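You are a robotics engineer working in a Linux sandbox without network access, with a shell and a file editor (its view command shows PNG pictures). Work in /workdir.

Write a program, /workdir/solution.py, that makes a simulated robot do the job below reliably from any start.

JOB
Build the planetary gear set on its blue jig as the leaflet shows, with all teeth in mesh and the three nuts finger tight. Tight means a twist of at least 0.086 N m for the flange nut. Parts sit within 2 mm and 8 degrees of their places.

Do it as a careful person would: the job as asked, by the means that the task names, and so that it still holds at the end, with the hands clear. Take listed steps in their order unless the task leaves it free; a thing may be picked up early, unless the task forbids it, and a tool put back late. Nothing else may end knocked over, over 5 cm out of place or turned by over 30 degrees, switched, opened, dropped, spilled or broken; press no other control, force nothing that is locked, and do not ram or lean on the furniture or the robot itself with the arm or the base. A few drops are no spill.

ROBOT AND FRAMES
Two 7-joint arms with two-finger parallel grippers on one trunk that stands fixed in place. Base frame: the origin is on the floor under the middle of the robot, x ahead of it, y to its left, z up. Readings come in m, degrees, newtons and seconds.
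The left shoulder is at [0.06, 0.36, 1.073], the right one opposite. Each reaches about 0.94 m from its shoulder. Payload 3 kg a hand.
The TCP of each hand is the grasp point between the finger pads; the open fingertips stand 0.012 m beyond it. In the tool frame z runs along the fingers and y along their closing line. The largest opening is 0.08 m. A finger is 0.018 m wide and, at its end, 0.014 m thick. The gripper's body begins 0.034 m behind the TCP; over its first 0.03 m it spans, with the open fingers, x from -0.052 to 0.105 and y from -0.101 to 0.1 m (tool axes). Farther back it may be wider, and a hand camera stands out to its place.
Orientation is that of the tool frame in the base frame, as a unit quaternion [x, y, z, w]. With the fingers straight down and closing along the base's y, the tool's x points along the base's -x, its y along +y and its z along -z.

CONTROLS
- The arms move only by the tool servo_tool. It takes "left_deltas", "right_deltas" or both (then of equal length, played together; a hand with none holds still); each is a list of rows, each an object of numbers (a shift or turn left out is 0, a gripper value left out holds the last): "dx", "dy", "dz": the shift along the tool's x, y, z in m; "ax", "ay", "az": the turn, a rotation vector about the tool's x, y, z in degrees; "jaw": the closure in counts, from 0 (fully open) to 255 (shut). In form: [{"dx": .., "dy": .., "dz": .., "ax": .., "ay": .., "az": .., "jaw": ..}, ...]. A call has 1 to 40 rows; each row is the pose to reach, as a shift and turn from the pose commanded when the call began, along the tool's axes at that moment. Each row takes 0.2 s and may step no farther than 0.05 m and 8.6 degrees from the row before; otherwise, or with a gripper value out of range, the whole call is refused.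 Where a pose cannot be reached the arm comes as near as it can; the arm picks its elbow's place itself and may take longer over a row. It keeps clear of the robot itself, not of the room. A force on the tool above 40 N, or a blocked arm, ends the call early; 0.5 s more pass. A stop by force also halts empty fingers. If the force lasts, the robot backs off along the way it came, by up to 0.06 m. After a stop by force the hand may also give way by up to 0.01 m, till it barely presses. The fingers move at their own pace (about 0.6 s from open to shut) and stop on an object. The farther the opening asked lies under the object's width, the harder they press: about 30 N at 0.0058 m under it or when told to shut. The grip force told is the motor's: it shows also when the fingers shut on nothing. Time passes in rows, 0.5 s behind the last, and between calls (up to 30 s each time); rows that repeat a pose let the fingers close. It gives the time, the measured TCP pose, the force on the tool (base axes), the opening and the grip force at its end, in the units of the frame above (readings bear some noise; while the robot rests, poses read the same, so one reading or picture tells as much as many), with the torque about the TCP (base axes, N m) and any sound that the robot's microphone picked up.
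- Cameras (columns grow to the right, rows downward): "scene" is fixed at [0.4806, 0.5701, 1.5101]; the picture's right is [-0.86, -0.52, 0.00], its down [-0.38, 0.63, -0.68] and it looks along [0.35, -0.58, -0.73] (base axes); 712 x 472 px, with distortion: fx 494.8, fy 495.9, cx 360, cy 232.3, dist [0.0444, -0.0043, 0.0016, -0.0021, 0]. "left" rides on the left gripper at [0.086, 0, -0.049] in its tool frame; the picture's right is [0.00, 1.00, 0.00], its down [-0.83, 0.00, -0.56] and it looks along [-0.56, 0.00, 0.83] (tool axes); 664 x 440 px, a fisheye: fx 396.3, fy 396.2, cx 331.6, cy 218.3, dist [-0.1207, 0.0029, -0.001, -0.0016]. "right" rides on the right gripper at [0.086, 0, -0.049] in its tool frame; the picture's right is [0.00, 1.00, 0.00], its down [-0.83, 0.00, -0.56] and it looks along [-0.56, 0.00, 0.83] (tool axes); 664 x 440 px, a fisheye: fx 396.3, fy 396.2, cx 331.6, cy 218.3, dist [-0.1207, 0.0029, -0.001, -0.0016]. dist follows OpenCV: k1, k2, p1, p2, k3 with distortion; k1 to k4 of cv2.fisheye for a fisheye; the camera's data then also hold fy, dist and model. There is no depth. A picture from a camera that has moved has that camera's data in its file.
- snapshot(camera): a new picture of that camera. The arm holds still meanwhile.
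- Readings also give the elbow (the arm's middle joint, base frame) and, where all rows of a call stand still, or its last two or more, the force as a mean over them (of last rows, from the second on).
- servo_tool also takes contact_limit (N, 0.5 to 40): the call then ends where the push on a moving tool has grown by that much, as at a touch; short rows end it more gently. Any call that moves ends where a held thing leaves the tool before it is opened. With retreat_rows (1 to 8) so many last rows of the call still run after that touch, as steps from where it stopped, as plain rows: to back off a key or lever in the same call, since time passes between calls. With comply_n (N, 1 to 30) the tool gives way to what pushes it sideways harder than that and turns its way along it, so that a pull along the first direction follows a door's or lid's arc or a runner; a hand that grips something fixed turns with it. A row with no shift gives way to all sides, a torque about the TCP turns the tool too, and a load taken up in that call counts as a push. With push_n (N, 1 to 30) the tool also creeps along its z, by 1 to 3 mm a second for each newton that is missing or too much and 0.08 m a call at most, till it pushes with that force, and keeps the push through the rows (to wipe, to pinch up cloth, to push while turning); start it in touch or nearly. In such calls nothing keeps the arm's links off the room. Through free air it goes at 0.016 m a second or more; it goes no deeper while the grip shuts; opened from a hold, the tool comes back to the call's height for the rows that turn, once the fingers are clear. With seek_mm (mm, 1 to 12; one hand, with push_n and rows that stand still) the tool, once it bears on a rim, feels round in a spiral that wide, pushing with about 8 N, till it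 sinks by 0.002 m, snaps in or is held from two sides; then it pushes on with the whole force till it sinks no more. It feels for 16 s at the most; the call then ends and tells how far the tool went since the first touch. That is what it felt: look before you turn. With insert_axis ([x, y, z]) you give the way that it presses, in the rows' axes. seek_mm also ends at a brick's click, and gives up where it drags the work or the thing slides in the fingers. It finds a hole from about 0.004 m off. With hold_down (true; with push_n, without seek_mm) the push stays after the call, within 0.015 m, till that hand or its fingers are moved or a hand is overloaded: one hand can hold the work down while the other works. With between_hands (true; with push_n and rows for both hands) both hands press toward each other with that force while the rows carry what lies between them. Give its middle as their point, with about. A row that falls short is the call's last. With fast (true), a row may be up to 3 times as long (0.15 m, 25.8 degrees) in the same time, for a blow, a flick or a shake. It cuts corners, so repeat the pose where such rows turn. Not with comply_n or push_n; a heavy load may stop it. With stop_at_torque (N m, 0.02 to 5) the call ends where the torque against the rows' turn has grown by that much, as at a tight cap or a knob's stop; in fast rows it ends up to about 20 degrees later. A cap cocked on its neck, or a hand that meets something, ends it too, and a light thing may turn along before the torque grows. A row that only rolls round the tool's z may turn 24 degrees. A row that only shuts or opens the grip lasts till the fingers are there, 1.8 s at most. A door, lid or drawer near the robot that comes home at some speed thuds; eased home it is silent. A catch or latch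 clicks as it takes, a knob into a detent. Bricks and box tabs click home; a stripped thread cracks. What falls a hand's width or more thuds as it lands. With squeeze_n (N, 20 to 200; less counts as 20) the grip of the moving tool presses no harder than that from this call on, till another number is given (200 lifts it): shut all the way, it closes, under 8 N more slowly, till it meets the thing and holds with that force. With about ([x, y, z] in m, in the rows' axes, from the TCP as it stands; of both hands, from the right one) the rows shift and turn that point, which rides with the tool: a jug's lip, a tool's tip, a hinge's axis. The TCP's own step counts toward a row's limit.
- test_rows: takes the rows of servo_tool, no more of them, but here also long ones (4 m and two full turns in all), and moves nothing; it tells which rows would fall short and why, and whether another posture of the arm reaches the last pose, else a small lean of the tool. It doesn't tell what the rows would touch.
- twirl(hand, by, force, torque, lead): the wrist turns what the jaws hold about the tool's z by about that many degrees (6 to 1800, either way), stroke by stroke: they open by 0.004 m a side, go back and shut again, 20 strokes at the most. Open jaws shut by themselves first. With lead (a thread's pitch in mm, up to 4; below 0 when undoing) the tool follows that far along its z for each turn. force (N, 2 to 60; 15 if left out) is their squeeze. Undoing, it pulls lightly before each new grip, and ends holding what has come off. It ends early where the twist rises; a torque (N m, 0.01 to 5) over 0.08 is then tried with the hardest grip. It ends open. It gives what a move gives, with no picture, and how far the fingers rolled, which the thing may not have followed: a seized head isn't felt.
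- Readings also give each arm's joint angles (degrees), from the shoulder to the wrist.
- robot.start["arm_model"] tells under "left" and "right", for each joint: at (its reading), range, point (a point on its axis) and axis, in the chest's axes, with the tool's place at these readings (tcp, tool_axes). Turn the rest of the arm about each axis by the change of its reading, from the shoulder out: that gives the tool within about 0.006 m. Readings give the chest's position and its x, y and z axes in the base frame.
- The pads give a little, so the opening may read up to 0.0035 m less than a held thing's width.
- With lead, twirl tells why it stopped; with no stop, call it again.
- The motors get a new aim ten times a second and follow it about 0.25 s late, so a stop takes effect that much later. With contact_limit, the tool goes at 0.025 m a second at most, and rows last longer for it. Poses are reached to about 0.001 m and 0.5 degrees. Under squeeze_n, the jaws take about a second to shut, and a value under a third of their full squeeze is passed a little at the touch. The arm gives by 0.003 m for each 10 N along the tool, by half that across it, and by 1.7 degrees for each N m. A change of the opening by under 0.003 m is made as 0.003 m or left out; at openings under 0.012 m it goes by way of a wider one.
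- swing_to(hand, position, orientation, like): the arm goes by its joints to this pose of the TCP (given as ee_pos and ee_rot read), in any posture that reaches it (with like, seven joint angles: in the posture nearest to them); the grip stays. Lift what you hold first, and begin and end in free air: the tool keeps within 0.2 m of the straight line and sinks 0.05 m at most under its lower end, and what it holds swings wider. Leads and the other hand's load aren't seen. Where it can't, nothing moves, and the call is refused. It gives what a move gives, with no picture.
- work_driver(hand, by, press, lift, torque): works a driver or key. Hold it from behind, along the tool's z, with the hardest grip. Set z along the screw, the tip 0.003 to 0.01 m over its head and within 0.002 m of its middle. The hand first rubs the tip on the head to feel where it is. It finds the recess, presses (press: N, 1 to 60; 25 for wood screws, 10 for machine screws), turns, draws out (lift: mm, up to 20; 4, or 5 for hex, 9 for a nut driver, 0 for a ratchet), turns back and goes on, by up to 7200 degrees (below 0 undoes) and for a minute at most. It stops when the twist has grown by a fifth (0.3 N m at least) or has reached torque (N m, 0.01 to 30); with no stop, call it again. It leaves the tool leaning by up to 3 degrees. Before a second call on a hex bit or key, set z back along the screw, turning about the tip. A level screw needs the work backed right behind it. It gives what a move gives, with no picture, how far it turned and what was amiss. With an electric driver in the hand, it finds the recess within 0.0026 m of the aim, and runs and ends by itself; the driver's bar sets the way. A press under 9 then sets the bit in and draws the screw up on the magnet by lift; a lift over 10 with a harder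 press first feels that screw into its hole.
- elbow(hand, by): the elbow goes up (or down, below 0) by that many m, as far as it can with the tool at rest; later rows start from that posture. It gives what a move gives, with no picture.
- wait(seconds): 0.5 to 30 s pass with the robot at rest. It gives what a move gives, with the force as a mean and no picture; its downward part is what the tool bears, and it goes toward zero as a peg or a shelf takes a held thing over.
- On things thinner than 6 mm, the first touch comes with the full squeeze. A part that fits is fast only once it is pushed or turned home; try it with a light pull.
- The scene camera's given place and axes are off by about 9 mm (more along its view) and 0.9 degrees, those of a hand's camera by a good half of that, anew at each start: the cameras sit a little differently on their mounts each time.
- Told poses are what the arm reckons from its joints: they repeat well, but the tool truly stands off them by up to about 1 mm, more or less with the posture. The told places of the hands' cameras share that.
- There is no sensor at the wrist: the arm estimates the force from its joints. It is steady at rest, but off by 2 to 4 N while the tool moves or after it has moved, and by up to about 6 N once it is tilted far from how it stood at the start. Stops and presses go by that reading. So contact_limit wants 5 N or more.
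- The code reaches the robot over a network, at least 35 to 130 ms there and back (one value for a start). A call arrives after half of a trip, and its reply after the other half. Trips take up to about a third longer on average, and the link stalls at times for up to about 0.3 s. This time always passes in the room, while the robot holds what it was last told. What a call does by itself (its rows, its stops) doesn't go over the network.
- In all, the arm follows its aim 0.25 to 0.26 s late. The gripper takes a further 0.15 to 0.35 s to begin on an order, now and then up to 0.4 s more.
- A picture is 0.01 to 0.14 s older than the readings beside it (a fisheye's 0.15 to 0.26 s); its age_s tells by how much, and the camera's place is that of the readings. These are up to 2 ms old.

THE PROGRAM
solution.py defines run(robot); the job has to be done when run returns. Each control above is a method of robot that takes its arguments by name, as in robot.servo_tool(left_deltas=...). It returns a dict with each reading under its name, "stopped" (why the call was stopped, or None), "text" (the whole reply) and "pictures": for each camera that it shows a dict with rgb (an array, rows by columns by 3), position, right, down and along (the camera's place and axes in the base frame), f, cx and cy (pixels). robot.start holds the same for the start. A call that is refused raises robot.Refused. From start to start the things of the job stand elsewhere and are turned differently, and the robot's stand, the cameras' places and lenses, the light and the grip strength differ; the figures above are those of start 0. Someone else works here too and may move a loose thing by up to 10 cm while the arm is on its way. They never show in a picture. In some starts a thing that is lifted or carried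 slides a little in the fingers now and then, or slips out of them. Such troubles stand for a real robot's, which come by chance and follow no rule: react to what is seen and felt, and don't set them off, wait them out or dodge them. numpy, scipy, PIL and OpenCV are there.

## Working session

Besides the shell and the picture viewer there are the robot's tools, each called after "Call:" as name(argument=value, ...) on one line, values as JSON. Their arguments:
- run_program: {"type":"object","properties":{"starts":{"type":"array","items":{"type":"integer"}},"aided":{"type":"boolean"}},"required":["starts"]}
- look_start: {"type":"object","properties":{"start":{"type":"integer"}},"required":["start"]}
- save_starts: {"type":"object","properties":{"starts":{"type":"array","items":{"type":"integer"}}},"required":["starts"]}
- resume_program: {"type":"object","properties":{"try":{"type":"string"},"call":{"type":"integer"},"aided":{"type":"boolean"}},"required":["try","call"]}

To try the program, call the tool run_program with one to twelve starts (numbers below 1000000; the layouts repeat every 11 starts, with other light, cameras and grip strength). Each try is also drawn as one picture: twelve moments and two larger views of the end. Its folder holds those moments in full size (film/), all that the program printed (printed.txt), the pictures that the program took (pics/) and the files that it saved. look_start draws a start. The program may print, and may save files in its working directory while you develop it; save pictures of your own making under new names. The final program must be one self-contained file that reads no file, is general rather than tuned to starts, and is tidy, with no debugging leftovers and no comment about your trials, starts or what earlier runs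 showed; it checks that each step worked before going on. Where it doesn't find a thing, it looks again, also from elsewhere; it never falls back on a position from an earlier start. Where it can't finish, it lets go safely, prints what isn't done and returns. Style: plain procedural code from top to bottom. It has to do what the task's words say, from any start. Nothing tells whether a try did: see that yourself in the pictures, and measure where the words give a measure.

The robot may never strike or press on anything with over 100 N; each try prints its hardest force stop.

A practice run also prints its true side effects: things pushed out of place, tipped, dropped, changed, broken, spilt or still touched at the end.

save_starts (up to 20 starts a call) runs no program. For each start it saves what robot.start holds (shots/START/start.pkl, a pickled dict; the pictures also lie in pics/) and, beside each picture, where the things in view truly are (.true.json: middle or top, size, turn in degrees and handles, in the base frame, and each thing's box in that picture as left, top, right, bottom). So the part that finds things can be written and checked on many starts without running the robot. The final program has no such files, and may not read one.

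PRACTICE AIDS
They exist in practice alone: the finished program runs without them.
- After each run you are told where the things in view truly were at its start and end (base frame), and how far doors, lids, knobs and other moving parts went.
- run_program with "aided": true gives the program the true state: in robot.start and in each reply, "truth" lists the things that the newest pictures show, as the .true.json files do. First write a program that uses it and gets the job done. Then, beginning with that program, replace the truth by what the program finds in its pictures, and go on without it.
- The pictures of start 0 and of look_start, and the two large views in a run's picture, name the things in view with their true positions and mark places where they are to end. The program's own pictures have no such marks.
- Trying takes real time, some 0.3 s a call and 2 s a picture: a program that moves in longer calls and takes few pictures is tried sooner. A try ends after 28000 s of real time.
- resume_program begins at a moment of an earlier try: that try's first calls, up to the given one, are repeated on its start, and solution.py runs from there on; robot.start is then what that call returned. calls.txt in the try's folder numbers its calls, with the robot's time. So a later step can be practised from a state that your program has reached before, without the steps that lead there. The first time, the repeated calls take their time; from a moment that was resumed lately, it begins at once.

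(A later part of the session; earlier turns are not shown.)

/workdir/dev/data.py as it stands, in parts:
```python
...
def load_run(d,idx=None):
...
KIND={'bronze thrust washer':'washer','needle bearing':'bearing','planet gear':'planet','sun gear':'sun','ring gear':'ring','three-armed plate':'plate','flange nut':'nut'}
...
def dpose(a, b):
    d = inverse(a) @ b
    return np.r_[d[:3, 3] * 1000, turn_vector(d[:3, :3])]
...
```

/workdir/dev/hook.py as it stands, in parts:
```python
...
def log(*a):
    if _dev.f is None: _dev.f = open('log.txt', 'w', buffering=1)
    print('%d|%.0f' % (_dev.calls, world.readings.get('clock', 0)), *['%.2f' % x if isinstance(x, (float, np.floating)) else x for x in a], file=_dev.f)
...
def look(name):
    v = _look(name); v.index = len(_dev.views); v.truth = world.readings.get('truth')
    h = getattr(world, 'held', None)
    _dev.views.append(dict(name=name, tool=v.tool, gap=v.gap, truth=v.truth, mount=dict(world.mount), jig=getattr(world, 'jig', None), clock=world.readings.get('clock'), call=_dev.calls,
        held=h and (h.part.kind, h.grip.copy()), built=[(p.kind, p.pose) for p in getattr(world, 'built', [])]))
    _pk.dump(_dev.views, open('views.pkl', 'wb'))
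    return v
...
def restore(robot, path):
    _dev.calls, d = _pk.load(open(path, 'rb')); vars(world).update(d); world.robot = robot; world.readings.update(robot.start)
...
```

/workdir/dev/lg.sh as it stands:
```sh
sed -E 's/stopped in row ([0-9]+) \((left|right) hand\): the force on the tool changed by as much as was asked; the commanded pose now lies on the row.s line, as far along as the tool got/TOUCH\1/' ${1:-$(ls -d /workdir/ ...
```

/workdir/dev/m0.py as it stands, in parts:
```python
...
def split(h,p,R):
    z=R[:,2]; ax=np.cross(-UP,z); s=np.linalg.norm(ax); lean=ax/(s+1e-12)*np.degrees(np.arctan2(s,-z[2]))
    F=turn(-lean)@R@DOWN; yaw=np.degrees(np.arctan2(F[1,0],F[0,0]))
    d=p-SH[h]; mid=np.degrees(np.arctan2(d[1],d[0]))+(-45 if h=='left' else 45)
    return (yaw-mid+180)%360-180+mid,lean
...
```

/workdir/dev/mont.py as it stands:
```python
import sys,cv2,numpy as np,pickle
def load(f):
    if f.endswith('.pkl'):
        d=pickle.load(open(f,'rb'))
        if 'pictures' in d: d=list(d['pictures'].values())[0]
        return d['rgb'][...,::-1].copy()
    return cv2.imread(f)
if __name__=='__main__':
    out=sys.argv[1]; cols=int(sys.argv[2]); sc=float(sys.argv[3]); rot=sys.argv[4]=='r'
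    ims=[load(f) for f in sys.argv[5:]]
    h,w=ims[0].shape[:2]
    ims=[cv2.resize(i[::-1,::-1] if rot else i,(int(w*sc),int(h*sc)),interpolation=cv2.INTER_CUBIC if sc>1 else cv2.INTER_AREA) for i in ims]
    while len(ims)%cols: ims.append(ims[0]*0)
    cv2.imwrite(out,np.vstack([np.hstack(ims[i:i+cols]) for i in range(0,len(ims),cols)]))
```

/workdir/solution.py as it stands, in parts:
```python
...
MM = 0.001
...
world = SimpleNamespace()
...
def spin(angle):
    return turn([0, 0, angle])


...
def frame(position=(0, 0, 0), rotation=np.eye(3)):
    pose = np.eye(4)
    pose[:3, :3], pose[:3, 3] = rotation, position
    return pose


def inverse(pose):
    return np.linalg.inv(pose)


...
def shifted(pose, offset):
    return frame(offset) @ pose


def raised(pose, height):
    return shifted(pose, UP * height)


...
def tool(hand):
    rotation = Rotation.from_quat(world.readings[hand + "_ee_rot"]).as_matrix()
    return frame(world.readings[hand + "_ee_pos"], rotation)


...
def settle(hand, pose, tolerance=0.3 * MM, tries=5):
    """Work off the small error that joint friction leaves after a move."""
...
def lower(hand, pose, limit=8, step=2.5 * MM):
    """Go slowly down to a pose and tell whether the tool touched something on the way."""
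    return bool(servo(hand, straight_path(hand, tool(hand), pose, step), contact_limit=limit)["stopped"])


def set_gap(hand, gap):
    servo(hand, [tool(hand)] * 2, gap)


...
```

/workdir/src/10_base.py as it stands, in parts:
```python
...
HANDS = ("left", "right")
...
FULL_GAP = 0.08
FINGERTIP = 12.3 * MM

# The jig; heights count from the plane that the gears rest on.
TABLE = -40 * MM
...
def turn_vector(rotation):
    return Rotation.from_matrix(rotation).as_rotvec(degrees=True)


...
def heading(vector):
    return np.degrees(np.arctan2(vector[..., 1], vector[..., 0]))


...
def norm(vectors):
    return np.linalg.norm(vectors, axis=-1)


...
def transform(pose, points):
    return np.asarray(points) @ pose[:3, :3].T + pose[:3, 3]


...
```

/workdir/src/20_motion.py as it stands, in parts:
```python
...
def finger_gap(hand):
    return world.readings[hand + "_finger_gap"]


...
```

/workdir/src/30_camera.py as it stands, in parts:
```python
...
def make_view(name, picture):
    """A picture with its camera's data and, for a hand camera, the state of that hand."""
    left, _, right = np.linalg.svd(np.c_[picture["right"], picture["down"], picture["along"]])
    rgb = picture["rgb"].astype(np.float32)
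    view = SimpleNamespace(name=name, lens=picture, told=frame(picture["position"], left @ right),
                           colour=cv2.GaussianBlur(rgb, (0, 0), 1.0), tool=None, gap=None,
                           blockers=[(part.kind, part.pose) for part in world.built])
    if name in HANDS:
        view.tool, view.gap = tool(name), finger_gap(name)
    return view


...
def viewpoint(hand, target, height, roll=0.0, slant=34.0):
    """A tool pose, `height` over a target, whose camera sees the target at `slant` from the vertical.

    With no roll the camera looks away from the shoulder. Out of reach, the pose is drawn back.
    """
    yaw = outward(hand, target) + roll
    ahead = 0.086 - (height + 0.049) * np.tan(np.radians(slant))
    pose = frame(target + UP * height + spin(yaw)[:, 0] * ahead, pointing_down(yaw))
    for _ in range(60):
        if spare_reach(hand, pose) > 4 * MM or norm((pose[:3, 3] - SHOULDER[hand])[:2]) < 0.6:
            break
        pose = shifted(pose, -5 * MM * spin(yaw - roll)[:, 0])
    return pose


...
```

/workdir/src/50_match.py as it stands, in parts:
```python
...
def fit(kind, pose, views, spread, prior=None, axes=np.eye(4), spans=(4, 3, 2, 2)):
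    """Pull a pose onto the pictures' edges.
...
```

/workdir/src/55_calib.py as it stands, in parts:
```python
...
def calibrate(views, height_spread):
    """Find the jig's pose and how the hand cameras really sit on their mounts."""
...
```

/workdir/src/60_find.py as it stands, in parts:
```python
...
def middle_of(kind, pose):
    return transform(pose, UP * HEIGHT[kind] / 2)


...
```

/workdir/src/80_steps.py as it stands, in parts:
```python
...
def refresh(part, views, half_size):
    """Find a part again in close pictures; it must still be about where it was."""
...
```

View /workdir/start0/pics/000_scene.png

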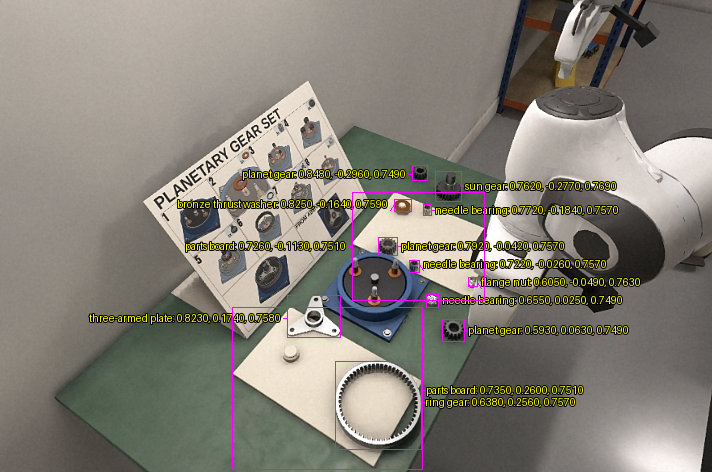

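```bash
cd /workdir; cat > dev/e3.py <<'EOF'
def ring_true():
    t = [t for t in world.readings['truth'] if t['name'] == 'ring gear'][0]
    return (np.array(t['centre']) - JIG) * 1000, t['yaw'], t['tilt']
def state(hand):
    look(hand); return ring_true()
def run(robot):
    global JIG
    st = _os.getcwd().split('start')[-1].split('_')[0]
    q = open('/workdir/tmp/queue.txt').read().splitlines(); open('/workdir/tmp/queue.txt', 'w').write('\n'.join(q[1:])); off = eval(q[0])
    restore(robot, f'/workdir/runs/008_start{st}/cp_8.pkl'); hand = world.held.hand; g = world.held.grip
    JIG = np.array([.76, .015, .789])
    try:
        T0 = shifted(world.goal @ g, [-.002, .0005, 0])
        c = frame(world.jig[:3, 3])
        T = shifted(c @ frame(rotation=spin(off[2])) @ inverse(c) @ T0, np.r_[off[:2], 0] * MM)
        lower(hand, raised(T, .022), step=.004); settle(hand, raised(T, .021)); s0 = state(hand)
        t = lower(hand, raised(T, off[3] * MM), limit=6, step=.0015); s1 = state(hand)
        set_gap(hand, .020); s2 = state(hand); log(off, 'hover', *s0, 'low', t, *s1, 'free', *s2)
        log('tool y', tool(hand)[:3, 1], 'at', (tool(hand)[:3, 3] - JIG) * 1000)
    except Exception: log(_tb.format_exc())
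EOF
cat src/*.py dev/hook.py dev/e3.py > solution.py
printf '(2,0,0,17)\n(-2,0,0,17)\n(0,2,2,17)\n' > tmp/queue.txt
```

```text
(no output)
```

Call:
resume_program(try="008_start18", call=348, aided=true)

```text
start 18: the program ran to its end; ended at 558 s after 8 calls; force stops 0; side effects: none; picture: runs/013_start18/film.png
truly, at the start (base frame, m): bronze thrust washer middle [0.833, -0.247, 0.759], turned -90.0 degrees; needle bearing middle [0.565, -0.156, 0.749], turned 5.0 degrees; planet gear middle [0.81, -0.384, 0.749], turned -59.0 degrees; needle bearing middle [0.629, -0.05, 0.749], turned -159.0 degrees; planet gear middle [0.617, 0.022, 0.749], turned 126.0 degrees; needle bearing middle [0.754, -0.196, 0.757], turned 45.0 degrees; planet gear middle [0.732, -0.301, 0.754], turned -10.0 degrees; sun gear middle [0.935, -0.283, 0.769], turned 53.0 degrees; ring gear middle [0.614, 0.261, 0.757], turned -48.0 degrees; three-armed plate middle [0.855, 0.328, 0.754], turned 3.0 degrees; flange nut middle [0.615, -0.129, 0.763], turned -90.0 degrees; flange nut middle [0.615, -0.195, 0.763], turned -90.0 degrees; flange nut middle [0.615, -0.261, 0.763], turned -90.0 degrees
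truly, at the end (base frame, m): needle bearing middle [0.738, 0.053, 0.789], turned 90.0 degrees; planet gear middle [0.738, 0.052, 0.789], turned 28.0 degrees; needle bearing middle [0.804, 0.015, 0.789], turned 130.0 degrees; planet gear middle [0.804, 0.015, 0.789], turned 74.0 degrees; needle bearing middle [0.738, -0.023, 0.789], turned 68.0 degrees; planet gear middle [0.738, -0.023, 0.789], turned 52.0 degrees; sun gear middle [0.76, 0.015, 0.809], turned 13.0 degrees; ring gear middle [0.76, 0.014, 0.789], turned 58.0 degrees; three-armed plate middle [0.855, 0.328, 0.754], turned 3.0 degrees; flange nut middle [0.615, -0.129, 0.763], turned -90.0 degrees; flange nut middle [0.615, -0.195, 0.763], turned -90.0 degrees; flange nut middle [0.615, -0.261, 0.763], turned -90.0 degrees; parts board middle [0.725, 0.237, 0.751], turned -88.0 degrees; leaflet middle [0.997, 0.025, 0.873], turned -91.0 degrees; parts board middle [0.735, -0.195, 0.751], turned -90.0 degrees
```

```bash
cd /workdir; bash dev/lg.sh
```

```text
356|558 (2, 0, 0, 17) hover [ 2.  1. 20.] 57.00 1 low False [ 2.  1. 18.] 57.00 0 free [ 0. -1.  0.] 58.00 0
356|558 tool y [0.2 1.  0. ] at [12.2 63.6 26.6]
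```

```bash
cd /workdir; printf '(-2.5,0,3.3,17)\n(0,2.5,1.7,17)\n(1,-3.5,-1.7,17)\n' > tmp/queue.txt
```

```text
(no output)
```

Call:
resume_program(try="008_start18", call=348, aided=true)

```text
start 18: the program ran to its end; ended at 558 s after 8 calls; force stops 0; side effects: none; picture: runs/014_start18/film.png
truly, at the start (base frame, m): bronze thrust washer middle [0.833, -0.247, 0.759], turned -90.0 degrees; needle bearing middle [0.565, -0.156, 0.749], turned 5.0 degrees; planet gear middle [0.81, -0.384, 0.749], turned -59.0 degrees; needle bearing middle [0.629, -0.05, 0.749], turned -159.0 degrees; planet gear middle [0.617, 0.022, 0.749], turned 126.0 degrees; needle bearing middle [0.754, -0.196, 0.757], turned 45.0 degrees; planet gear middle [0.732, -0.301, 0.754], turned -10.0 degrees; sun gear middle [0.935, -0.283, 0.769], turned 53.0 degrees; ring gear middle [0.614, 0.261, 0.757], turned -48.0 degrees; three-armed plate middle [0.855, 0.328, 0.754], turned 3.0 degrees; flange nut middle [0.615, -0.129, 0.763], turned -90.0 degrees; flange nut middle [0.615, -0.195, 0.763], turned -90.0 degrees; flange nut middle [0.615, -0.261, 0.763], turned -90.0 degrees
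truly, at the end (base frame, m): needle bearing middle [0.738, 0.053, 0.789], turned 89.0 degrees; planet gear middle [0.738, 0.053, 0.789], turned 24.0 degrees; needle bearing middle [0.804, 0.015, 0.789], turned 127.0 degrees; planet gear middle [0.804, 0.015, 0.789], turned 73.0 degrees; needle bearing middle [0.738, -0.023, 0.789], turned 68.0 degrees; planet gear middle [0.738, -0.023, 0.789], turned 52.0 degrees; sun gear middle [0.76, 0.015, 0.809], turned 13.0 degrees; ring gear middle [0.757, 0.015, 0.799], turned 61.0 degrees; three-armed plate middle [0.855, 0.328, 0.754], turned 3.0 degrees; flange nut middle [0.615, -0.129, 0.763], turned -90.0 degrees; flange nut middle [0.615, -0.195, 0.763], turned -90.0 degrees; flange nut middle [0.615, -0.261, 0.763], turned -90.0 degrees; parts board middle [0.725, 0.237, 0.751], turned -88.0 degrees; leaflet middle [0.997, 0.025, 0.873], turned -91.0 degrees; parts board middle [0.735, -0.195, 0.751], turned -90.0 degrees
```

Call:
resume_program(try="008_start18", call=348, aided=true)

```text
start 18: the program ran to its end; ended at 559 s after 9 calls; force stops 0; side effects: none; picture: runs/015_start18/film.png
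truly, at the start (base frame, m): bronze thrust washer middle [0.833, -0.247, 0.759], turned -90.0 degrees; needle bearing middle [0.565, -0.156, 0.749], turned 5.0 degrees; planet gear middle [0.81, -0.384, 0.749], turned -59.0 degrees; needle bearing middle [0.629, -0.05, 0.749], turned -159.0 degrees; planet gear middle [0.617, 0.022, 0.749], turned 126.0 degrees; needle bearing middle [0.754, -0.196, 0.757], turned 45.0 degrees; planet gear middle [0.732, -0.301, 0.754], turned -10.0 degrees; sun gear middle [0.935, -0.283, 0.769], turned 53.0 degrees; ring gear middle [0.614, 0.261, 0.757], turned -48.0 degrees; three-armed plate middle [0.855, 0.328, 0.754], turned 3.0 degrees; flange nut middle [0.615, -0.129, 0.763], turned -90.0 degrees; flange nut middle [0.615, -0.195, 0.763], turned -90.0 degrees; flange nut middle [0.615, -0.261, 0.763], turned -90.0 degrees
truly, at the end (base frame, m): needle bearing middle [0.738, 0.053, 0.789], turned 89.0 degrees; planet gear middle [0.738, 0.053, 0.789], turned 25.0 degrees; needle bearing middle [0.804, 0.015, 0.789], turned 128.0 degrees; planet gear middle [0.804, 0.015, 0.789], turned 75.0 degrees; needle bearing middle [0.738, -0.023, 0.789], turned 68.0 degrees; planet gear middle [0.738, -0.023, 0.789], turned 48.0 degrees; sun gear middle [0.76, 0.015, 0.809], turned 14.0 degrees; ring gear middle [0.761, 0.02, 0.799], turned 60.0 degrees; three-armed plate middle [0.855, 0.328, 0.754], turned 3.0 degrees; flange nut middle [0.615, -0.129, 0.763], turned -90.0 degrees; flange nut middle [0.615, -0.195, 0.763], turned -90.0 degrees; flange nut middle [0.615, -0.261, 0.763], turned -90.0 degrees; parts board middle [0.725, 0.237, 0.751], turned -88.0 degrees; leaflet middle [0.997, 0.025, 0.873], turned -91.0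 degrees; parts board middle [0.735, -0.195, 0.751], turned -90.0 degrees
```

Call:
resume_program(try="008_start18", call=348, aided=true)

```text
start 18: the program ran to its end; ended at 561 s after 10 calls; force stops 0; side effects: none; picture: runs/016_start18/film.png
truly, at the start (base frame, m): bronze thrust washer middle [0.833, -0.247, 0.759], turned -90.0 degrees; needle bearing middle [0.565, -0.156, 0.749], turned 5.0 degrees; planet gear middle [0.81, -0.384, 0.749], turned -59.0 degrees; needle bearing middle [0.629, -0.05, 0.749], turned -159.0 degrees; planet gear middle [0.617, 0.022, 0.749], turned 126.0 degrees; needle bearing middle [0.754, -0.196, 0.757], turned 45.0 degrees; planet gear middle [0.732, -0.301, 0.754], turned -10.0 degrees; sun gear middle [0.935, -0.283, 0.769], turned 53.0 degrees; ring gear middle [0.614, 0.261, 0.757], turned -48.0 degrees; three-armed plate middle [0.855, 0.328, 0.754], turned 3.0 degrees; flange nut middle [0.615, -0.129, 0.763], turned -90.0 degrees; flange nut middle [0.615, -0.195, 0.763], turned -90.0 degrees; flange nut middle [0.615, -0.261, 0.763], turned -90.0 degrees
truly, at the end (base frame, m): needle bearing middle [0.738, 0.053, 0.789], turned 89.0 degrees; planet gear middle [0.738, 0.053, 0.789], turned 25.0 degrees; needle bearing middle [0.804, 0.015, 0.789], turned 127.0 degrees; planet gear middle [0.804, 0.015, 0.789], turned 73.0 degrees; needle bearing middle [0.738, -0.023, 0.789], turned 68.0 degrees; planet gear middle [0.738, -0.023, 0.789], turned 50.0 degrees; sun gear middle [0.76, 0.015, 0.809], turned 13.0 degrees; ring gear middle [0.761, 0.011, 0.801], turned 55.0 degrees; three-armed plate middle [0.855, 0.328, 0.754], turned 3.0 degrees; flange nut middle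 [0.615, -0.129, 0.763], turned -90.0 degrees; flange nut middle [0.615, -0.195, 0.763], turned -90.0 degrees; flange nut middle [0.615, -0.261, 0.763], turned -90.0 degrees; parts board middle [0.725, 0.237, 0.751], turned -88.0 degrees; leaflet middle [0.997, 0.025, 0.873], turned -91.0 degrees; parts board middle [0.735, -0.195, 0.751], turned -90.0 degrees
```

```bash
cd /workdir; grep -h hover runs/01[456]*/log.txt
```

```text
356|558 (-2.5, 0, 3.3, 17) hover [-2.  0. 20.] 60.00 1 low False [-2.  0. 17.] 61.00 1 free [-3.  0. 10.] 61.00 8
357|559 (0, 2.5, 1.7, 17) hover [ 0.  3. 20.] 59.00 1 low False [ 0.  3. 18.] 59.00 0 free [ 1.  5. 10.] 60.00 8
358|561 (1, -3.5, -1.7, 17) hover [ 1. -3. 21.] 55.00 1 low False [ 2. -3. 17.] 55.00 1 free [ 1. -4. 12.] 55.00 11
```

```bash
cd /workdir; ls runs/015_start18/pics | head -20; python3 dev/mont.py tmp/m.png 3 0.8 n $(for r in 014 015 016; do ls runs/${r}_start18/pics/*left.png | tail -1; done)
```

```text
399_left.json
399_left.png
401_left.json
401_left.png
403_left.json
403_left.png
```

View /workdir/tmp/m.png

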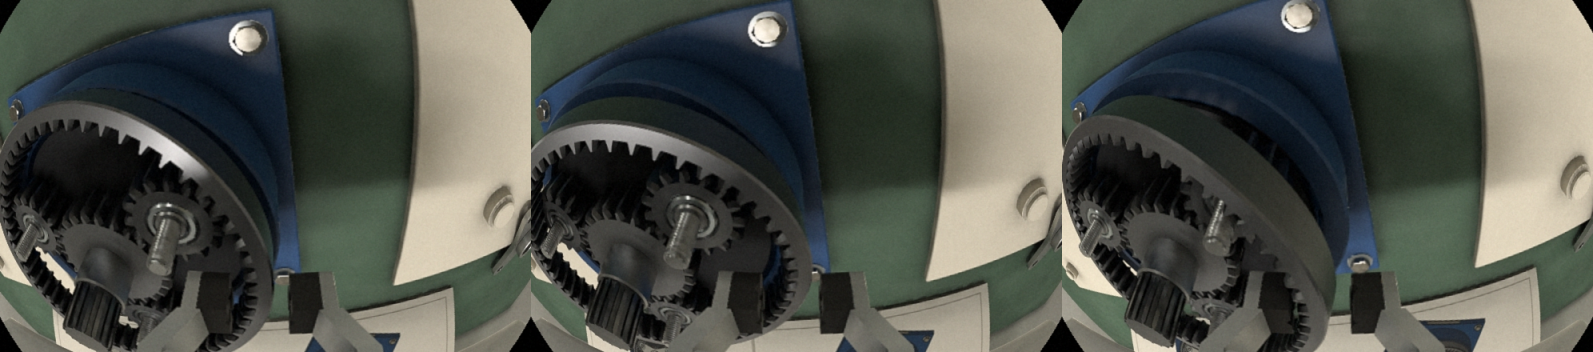

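```bash
cd /workdir
cat > tmp/err.py <<'EOF'
exec(open('dev/data.py').read())
for s in (18,19):
    meta=pickle.load(open(f'runs/008_start{s}/views.pkl','rb'))
    print(s,'jig',meta[-1]['jig'][:3,3]*1000,[ (h,dpose(np.eye(4),meta[-1]['mount'][h])) for h in HANDS])
    for i,m in enumerate(meta):
        if m['held']:
            k,g=m['held']; p=m['tool']@inverse(g); c=middle_of(k,p)
            ts=[t for t in m['truth'] if KIND.get(t['name'])==k]
            if not ts or k=='plate': continue
            t=min(ts,key=lambda t:norm(np.array(t['centre'])-c)); e=(np.array(t['centre'])-c)*1000
            print(' ',i,k,m['name'][0],'yaw %4.0f'%heading(-m['tool'][:3,0]),'true-believed world',e,'tool',e@m['tool'][:3,:3])
EOF
python3 tmp/err.py
```

```text
18 jig [761.1  15.6 779.9] [('left', array([ 2.1, -0.7, -7.7,  0. , -0. ,  0.3])), ('right', array([-9.1, -1.3, -3.9,  0.1,  0.3, -0.5]))]
  30 washer r yaw   60 true-believed world [-0.8 -2.4  0.9] tool [ 2.3 -0.5 -1.2]
  54 bearing l yaw  179 true-believed world [-1.6  0.3 -0.9] tool [-1.8 -0.2  0.5]
  58 bearing l yaw -105 true-believed world [ 0.1 -1.3 -1.8] tool [-1.5  0.4  1.6]
  62 bearing r yaw  105 true-believed world [-0.1 -1.2  0. ] tool [1.2 0.4 0.1]
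  66 planet l yaw  161 true-believed world [-0.5  0.2 -0.2] tool [-0.5  0.   0. ]
  70 planet r yaw  163 true-believed world [ 0.8 -0.7  0.3] tool [ 1.   0.4 -0.2]
  74 planet r yaw   66 true-believed world [-0.1 -0.1 -0. ] tool [0.2 0.  0. ]
  78 sun r yaw  150 true-believed world [-0.1 -0.  -0.4] tool [-0.3  0.   0.3]
  82 ring l yaw  -10 true-believed world [ 1.1 -0.1 -1.2] tool [-1.1  0.   1.2]
19 jig [759.1  15.2 779.2] [('left', array([-6.2,  1. , -9.6, -0.6,  0.1, -0.2])), ('right', array([ 4.4,  0. ,  4.2, -0.5, -0.2,  0.1]))]
  30 washer r yaw   60 true-believed world [0.6 0.1 1. ] tool [-0.5 -0.5 -1. ]
  54 bearing l yaw  180 true-believed world [-0.7  0.3  0.8] tool [-0.5 -0.3 -1. ]
  58 bearing r yaw  180 true-believed world [0.1 0.  0.4] tool [ 0.1 -0.  -0.3]
  62 bearing r yaw   74 true-believed world [-0.2 -0.9  1.7] tool [ 0.9 -0.  -1.7]
  66 planet l yaw -163 true-believed world [1.7 0.2 1. ] tool [ 1.9  0.3 -0.5]
  70 planet l yaw  -66 true-believed world [ 0.1 -0.2  0.5] tool [-0.3 -0.  -0.5]
  74 planet r yaw -174 true-believed world [ 1.1 -0.2  0.6] tool [1.2 0.3 0. ]
  78 sun l yaw -149 true-believed world [0.9 0.1 1.2] tool [ 1.   0.4 -1. ]
  82 ring l yaw  -10 true-believed world [ 2.  -0.4  0.2] tool [-2.  -0.  -0.2]
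  150 nut l yaw  180 true-believed world [ 1.8 -0.8  0.4] tool [1.8 0.7 0. ]
  154 nut r yaw  150 true-believed world [ 0.9  0.4 -1.3] tool [ 0.4 -0.8  1.4]
```

```bash
cd /workdir; cat > tmp/err.py <<'EOF'
exec(open('dev/data.py').read())
for s in (18,19):
    d=f'runs/008_start{s}'
    meta=pickle.load(open(d+'/views.pkl','rb'))
    idx=[i for i,m in enumerate(meta) if m['held']]
    for i in idx:
        V=load_run(d,[i-2,i-1,i]); world.mount,world.jig=meta[i]['mount'],meta[i]['jig']
        k,g=meta[i]['held']; n=len(meta[i]['built'])
        if k=='plate': continue
        w=pickle.load(open(d+f'/cp_{n}.pkl','rb'))[1]; p=w['held'].part.pose; c=middle_of(k,p)
        t=min([t for t in V[1].truth if KIND.get(t['name'])==k],key=lambda t:norm(np.array(t['centre'])-c)); e=(np.array(t['centre'])-c)*1000
        R=V[1].tool[:3,:3]; out=[]
        for v in V[:2]:
            q=shifted(p,[0,0,e[2]/1000]); q=fit(k,q,[v],[3,3,.001,.001,.001,5])[1]; out.append(((np.array(t['centre'])-middle_of(k,q))*1000@R)[:2])
        m=meta[i]; ph=m['tool']@inverse(g); ch=middle_of(k,ph); th=min([t for t in m['truth'] if KIND.get(t['name'])==k],key=lambda t:norm(np.array(t['centre'])-ch))
        print(s,k[:4],m['name'][0],'yaw %4.0f'%heading(-R[:,0]),'pick world',e,'tool',e@R,'single',*out,'hover tool',(np.array(th['centre'])-ch)*1000@m['tool'][:3,:3],'cam',(inverse(V[1].tool)@V[1].told)[:3,3]*1000)
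EOF
python3 tmp/err.py
```

```text
18 wash r yaw   16 pick world [-1.6 -1.1  0.6] tool [ 1.8 -0.6 -0.8] single [ 1.3 -0.2] [ 1.2 -0.6] hover tool [ 2.3 -0.5 -1.2] cam [ 85.1   0.4 -48.4]
18 bear l yaw -105 pick world [-1.1 -0.5 -1.2] tool [-1.1 -0.9  1. ] single [-0.5 -1.4] [ 0.1 -0.3] hover tool [-1.8 -0.2  0.5] cam [ 86.5   0.5 -48.4]
18 bear l yaw -180 pick world [-1.4 -0.9 -1.1] tool [-1.5  0.9  0.9] single [-1.3  0.8] [-0.1  1.1] hover tool [-1.5  0.4  1.6] cam [ 86.3  -0.7 -48.4]
18 bear r yaw   75 pick world [-1.1 -1.1  0. ] tool [1.4 0.8 0.1] single [1.4 0.8] [1.  0.3] hover tool [1.2 0.4 0.1] cam [ 84.9  -0.3 -48.7]
18 plan l yaw -144 pick world [-0.1 -0.7 -0.2] tool [-0.6  0.5  0. ] single [-0.5  0.5] [-0.2  0.5] hover tool [-0.5  0.   0. ] cam [ 86.1  -0.4 -48.3]
18 plan r yaw   79 pick world [-1.  -0.9  0. ] tool [1.1 0.8 0.1] single [1.1 1. ] [1.  0.2] hover tool [ 1.   0.4 -0.2] cam [ 85.3  -0.7 -48.6]
18 plan r yaw    8 pick world [-0.9 -1.4 -0.5] tool [ 1.1 -1.3  0. ] single [ 1.3 -1.3] [ 1.9 -1.6] hover tool [0.2 0.  0. ] cam [ 84.8   0.5 -48.2]
18 sun r yaw -172 pick world [-0.6 -0.6 -0.8] tool [-1.1  0.5  0.2] single [-0.7  0.5] [-0.3  0.5] hover tool [-0.3  0.   0.3] cam [ 86.1  -0.6 -47.9]
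18 ring l yaw -115 pick world [-0.8 -0.6  0.4] tool [-0.9 -0.4 -0.4] single [-1.2 -0.6] [-1.  -0.3] hover tool [-1.1  0.   1.2] cam [ 86.7  -0.2 -48.6]
19 wash r yaw   14 pick world [ 0.7 -0.3  1.3] tool [-0.8 -0.5 -1.2] single [-1.8 -0.4] [-1.1 -0.6] hover tool [-0.5 -0.5 -1. ] cam [ 87.1   0.7 -48.8]
19 bear l yaw   -1 pick world [ 1.3 -0.3  0.1] tool [-1.2 -0.3 -0.5] single [-1.3  0.1] [-1.1 -0.4] hover tool [-0.5 -0.3 -1. ] cam [ 86.5  -0.1 -48.2]
19 bear r yaw   90 pick world [ 1.2 -0.5  0.7] tool [ 0.6 -1.2 -0.6] single [ 0.3 -1.4] [-0.1 -1.2] hover tool [ 0.1 -0.  -0.3] cam [ 85.6   1.2 -48.4]
19 bear r yaw  134 pick world [ 1.1 -1.   1.2] tool [ 1.5 -0.  -1.2] single [ 1.1 -0. ] [ 0.2 -0.3] hover tool [ 0.9 -0.  -1.7] cam [ 85.    0.5 -48.6]
19 plan l yaw -148 pick world [ 1.7 -0.2  1.1] tool [ 1.5  1.  -0.8] single [1.  1.2] [0.4 0.9] hover tool [ 1.9  0.3 -0.5] cam [ 85.6  -0.2 -48.6]
19 plan l yaw  -33 pick world [ 0.7 -0.9  0.4] tool [-1.1 -0.4 -0.4] single [-1.2 -0.4] [-1.5 -0.3] hover tool [-0.3 -0.  -0.5] cam [ 87.1  -0.2 -48.4]
19 plan r yaw -172 pick world [ 1.  -0.4  0.4] tool [1.  0.6 0.1] single [0.8 0.6] [0.7 0.5] hover tool [1.2 0.3 0. ] cam [ 85.   -0.7 -49.1]
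19 sun l yaw -134 pick world [ 1.7 -0.5  0.5] tool [ 0.8  1.6 -0.3] single [0.6 1.5] [0.4 1.6] hover tool [ 1.   0.4 -1. ] cam [ 85.6  -1.  -48.4]
19 ring l yaw -133 pick world [ 1.4 -0.6  0.6] tool [ 0.5  1.5 -0.4] single [0.4 1.5] [-0.   1.1] hover tool [-2.  -0.  -0.2] cam [ 85.7  -0.7 -48.3]
19 nut l yaw -154 pick world [ 1.5 -0.2 -0.7] tool [1.1 0.8 1. ] single [1.5 1.2] [1.4 0.7] hover tool [1.8 0.7 0. ] cam [ 85.4  -0.1 -48.8]
19 nut r yaw   87 pick world [ 1.2  0.  -1.5] tool [-0.3 -1.2  1.5] single [ 0.4 -1.1] [ 1.1 -1.4] hover tool [ 0.4 -0.8  1.4] cam [ 85.3   1.  -48.4]
```

```bash
cd /workdir
cat > tmp/err2.py <<'EOF'
exec(open('dev/data.py').read())
np.set_printoptions(precision=2)
for d in ('runs/008_start18','runs/008_start19','runs/007_start12'):
    V=load_run(d,range(0,28))
    for h in HANDS:
        W=[v for v in V if v.name==h]; rel=np.array([inverse(v.tool)@v.told for v in W])
        r=np.array([turn_vector(rel[0][:3,:3].T@q[:3,:3]) for q in rel])
        A=np.vstack([np.c_[v.tool[:3,:3],np.eye(3)] for v in W]); b=np.concatenate([v.told[:3,3]-v.tool[:3,3] for v in W])
        A=np.vstack([A,[0,0,0,0,0,1]]); b=np.r_[b,0]
        x=np.linalg.lstsq(A,b,rcond=None)[0]; print(d,h,'rot std',r.std(0),'mount',x[:3]*1000,'world',x[3:]*1000,'res',(A@x-b)[:-1].reshape(-1,3).std(0)*1000)
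EOF
python3 tmp/err2.py
```

```text
runs/008_start18 left rot std [0.08 0.07 0.05] mount [ 86.03   0.08 -48.35] world [ 0.33  0.63 -0.  ] res [0.16 0.14 0.21]
runs/008_start18 right rot std [0.08 0.06 0.04] mount [ 86.09   0.08 -48.51] world [0.9  0.93 0.  ] res [0.21 0.18 0.21]
runs/008_start19 left rot std [0.04 0.05 0.05] mount [ 86.05   0.04 -48.29] world [-0.69  0.07  0.  ] res [0.18 0.11 0.13]
runs/008_start19 right rot std [0.04 0.05 0.04] mount [ 85.93   0.02 -48.44] world [-1.08  0.46 -0.  ] res [0.16 0.17 0.19]
runs/007_start12 left rot std [0.04 0.05 0.05] mount [ 85.84  -0.04 -48.16] world [-0.94  0.59  0.  ] res [0.19 0.13 0.14]
runs/007_start12 right rot std [0.05 0.04 0.04] mount [ 86.04  -0.03 -48.36] world [-0.9   1.29 -0.  ] res [0.19 0.18 0.16]
```

```bash
cd /workdir; python3 - <<'EOF'
import re
p='src/30_camera.py'; s=open(p).read()
s=s.replace('''        view.tool, view.gap = tool(name), finger_gap(name)
''','''        view.tool, view.gap = tool(name), finger_gap(name)
        view.told[:3, 3] = transform(view.tool, CAMERA_PLACE)
''')
s=s.replace("ahead = 0.086 - (height + 0.049) * np.tan","ahead = CAMERA_PLACE[0] - (height - CAMERA_PLACE[2]) * np.tan")
open(p,'w').write(s)
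p='src/10_base.py'; s=open(p).read()
s=s.replace("FINGERTIP = 12.3 * MM\n","FINGERTIP = 12.3 * MM\nCAMERA_PLACE = np.array([0.086, 0.0, -0.049])\n")
open(p,'w').write(s)
EOF
cat dev/collect.py
cat > tmp/err.py <<'EOF'
exec(open('dev/data.py').read())
for s in (18,19):
    d=f'runs/008_start{s}'
    meta=pickle.load(open(d+'/views.pkl','rb'))
    V=load_run(d,range(10)); world.jig=meta[-1]['jig']; sol=calibrate(V,.0001); J,M=world.jig,dict(world.mount); pickle.dump((J,M),open(d+'/cal.pkl','wb'))
    print(s,J[:3,3]*1000,heading(J[:3,0]),[dpose(np.eye(4),M[h]) for h in HANDS],sol.fun[16:].reshape(-1,6).std(0))
    idx=[i for i,m in enumerate(meta) if m['held']]
    for i in idx:
        V=load_run(d,[i-2,i-1,i]); world.mount,world.jig=M,J
        k,g=meta[i]['held']; n=len(meta[i]['built'])
        if k=='plate': continue
        w=pickle.load(open(d+f'/cp_{n}.pkl','rb'))[1]; part=w['held'].part; refresh(part,V[:1],.009); refresh(part,V[:2],.002); p=part.pose; c=middle_of(k,p)
        t=min([t for t in V[1].truth if KIND.get(t['name'])==k],key=lambda t:norm(np.array(t['centre'])-c)); e=(np.array(t['centre'])-c)*1000
        print(k[:4],V[0].name[0],e@V[1].tool[:3,:3],end='; ')
    print()
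EOF
python3 tmp/err.py
```

```text
def run(robot):
    world.robot, world.readings = robot, dict(robot.start)
    world.mount = {n: np.eye(4) for n in HANDS + ('scene',)}
    views = [make_view(n, p) for n, p in robot.start['pictures'].items()]
    s, c = spot_jig(views, (0.65, 0), 0.6, np.arange(0.6, 0.95, 0.01), 0.005)
    world.jig = frame(c); log(s, c * 1000)
    hand = nearer_hand(c); views = []
    for roll, h in ((0, .16), (-70, .11), (70, .11), (0, .11)):
        travel(hand, viewpoint(hand, c, h, roll), rest=3); views.append(look(hand))
    s, c = spot_jig(views, c, 0.16, c[2] + np.arange(-.03, .03, .002), 0.002)
    yaw = wrap(pin_heading(views, c), 120); world.jig = frame(c, spin(yaw)); log(s, c * 1000, yaw)
    for hand in HANDS:
        if hand == 'right':
            for roll, h in ((0, .16), (-50, .11), (50, .11), (0, .11)):
                travel(hand, viewpoint(hand, c, h, roll), rest=3); views.append(look(hand))
        for i, v in enumerate((.08, .23, .38)):
            for u in (-.15, 0, .14)[::(-1) ** i]:
                travel(hand, viewpoint(hand, transform(world.jig, [u, v * SIDE[hand], TABLE]), .16, 0, 28), rest=2); look(hand)
18 [760.5  14.8 779.9] -0.29776772701020804 [array([ 2.5, -0.9, -7.2,  0.1, -0.2,  0.4]), array([-8.8, -1.5, -3.6,  0.1,  0.2, -0.3])] [0.7 0.3 1.1 0.8 1.3 0.3]
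wash r [ 0.8 -0.2 -0.4]; bear l [-0.7 -0.4  1.1]; bear l [-2.1  0.2  1.6]; bear r [-0.   0.4  0.2]; plan l [ 0.1  0.1 -0.3]; plan r [-0.1  0.1  0.4]; plan r [ 0.3 -1.   0.2]; sun r [-0.8  0.2  0.7]; ring l [-0.3 -0.3 -0.8]; 
19 [760.   15.  779.2] -0.12174495972003471 [array([-6.5,  0.8, -9. , -0.5,  0.2, -0.3]), array([ 4.1, -0.1,  4.7, -0.4, -0.1,  0. ])] [0.8 1.2 1.2 0.4 0.8 0.2]
wash r [ 0.4  0.2 -1.6]; bear l [ 0.1 -0.6 -0.5]; bear r [-0.2 -0.1 -0.3]; bear r [ 0.7  0.2 -1.8]; plan l [ 0.6  0.7 -0.6]; plan l [-0.5 -0.6  0.1]; plan r [-0.  -0.2 -0.5]; sun l [ 0.4  0.7 -0.6]; ring l [ 0.1  0.6 -0.4]; nut l [ 1.   0.5 -0. ]; nut r [-0.7 -0.2  1.4]; 
```

```bash
cd /workdir; grep -i -A2 twirl runs/006_start0/log.txt | cut -c1-700 | tail -12; grep -n twirl runs/006_start0/calls.txt | cut -c1-250; grep -h -A12 "^[0-9|]* nut" runs/008_start19/log.txt | cut -c1-200 | head -40; grep CP runs/008_start19/log.txt | tail -4
```

```text
twirl t281/218 [2.000e-01 9.000e-01 8.254e+02] -179.2 [ 0.1 -0.7] [-0.9, -0.8, 0.5] [0.33, -0.25, 0.09] g 0.0217 0.2 stops so far: 5, the hardest at 68 N fingers rolled: 720.0 strokes: 5
[([0.738, 0.103, 0.815], -59.0, 0), ([0.606, -0.115, 0.763], -89.0, 0), ([0.607, -0.181, 0.763], -89.0, 0)]
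twirl t342/267 [-1.000e-01  5.000e-01  8.229e+02] -229.7 [-0.5 -1.3] [0.0, 0.6, 1.2] [0.14, -0.03, -0.1] g 0.0217 0.0 stops so far: 5, the hardest at 68 N fingers rolled: 950.0 strokes: 6
[([0.738, 0.103, 0.812], 71.0, 0), ([0.606, -0.115, 0.763], -89.0, 0), ([0.607, -0.181, 0.763], -89.0, 0)]
twirl t395/320 [-2.000e-01  6.000e-01  8.224e+02] -126.1 [ 0.3 -0.8] [-0.3, 0.7, 0.2] [0.02, 0.08, -0.15] g 0.0213 0.1 stops so far: 5, the hardest at 68 N fingers rolled: 492.0 strokes: 6 stopped: the twist at the wrist rose to the torque asked for
[([0.738, 0.103, 0.81], -64.0, 0), ([0.606, -0.115, 0.763], -89.0, 0), ([0.607, -0.181, 0.763], -89.0, 0)]
twirl t457/382 [-3.000e-01  1.200e+00  8.233e+02] -67.6 [-0.5 -0.8] [-0.6, -0.3, -1.2] [0.16, -0.1, -0.15] g 0.0213 0.0 stops so far: 5, the hardest at 68 N fingers rolled: 233.0 strokes: 10 stopped: the twist at the wrist rose to the torque asked for
[([0.738, 0.103, 0.81], -65.0, 0), ([0.606, -0.115, 0.763], -89.0, 0), ([0.607, -0.181, 0.763], -89.0, 0)]
167:167 281.2 s twirl
169:169 341.6 s twirl
171:171 394.7 s twirl
173:173 457.1 s twirl
520|733 nut left 15 moved [-0.4  0.3 -0.6] gap 12.30 grip [ 0.1  0.1  0.2  0.2 -0.4  0.3]
523|737   inhand 0.49 [-0.2  0.   0.6 -0.  -1.5  0. ] true[ 1.8 -0.8  0.4] y-121.0 t0
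528|742 CP 10
529|744   lower True [ 0.1 -0.3  4. ] [-0.7 -1.1  0.6]
530|748   seek [-0.5  0.2  0.4] stopped in row 2 (left hand): it sank and bears again, or is held from two sides; the commanded pose is now the measured one
533|751   placed true[ 1.  -0.   0.8] y-121.0 t0
550|776 nut right 8 moved [-0.  -0.1  0.6] gap 12.20 grip [ 0.3  0.1 -0.7  0.3 -0.2 -0.1]
553|780   inhand 0.56 [-0.6  0.   1.   0.1 -1.8  0. ] true[ 0.9  0.4 -1.3] y-28.0 t2
558|785 CP 11
559|787   lower False [ 0.  -0.   1.5] [-1.  -2.1  3.3]
560|791   seek [-0.2 -0.   1.5] stopped in row 2 (right hand): it sank and bears again, or is held from two sides; the commanded pose is now the measured one
561|792   lower False [-0.1 -0.   1.5] [-1.9 -4.   4.1]
562|797   seek [ 0.  -0.   1.5] stopped in row 2 (right hand): it sank and bears again, or is held from two sides; the commanded pose is now the measured one
563|798   lower False [ 0.  -0.   1.4] [-2.  -4.4  4.5]
566|802   placed true[ 0.6 -0.3  0.8] y-29.0 t0
566|802 CP end
366|537 CP 9
528|742 CP 10
558|785 CP 11
566|802 CP end
```

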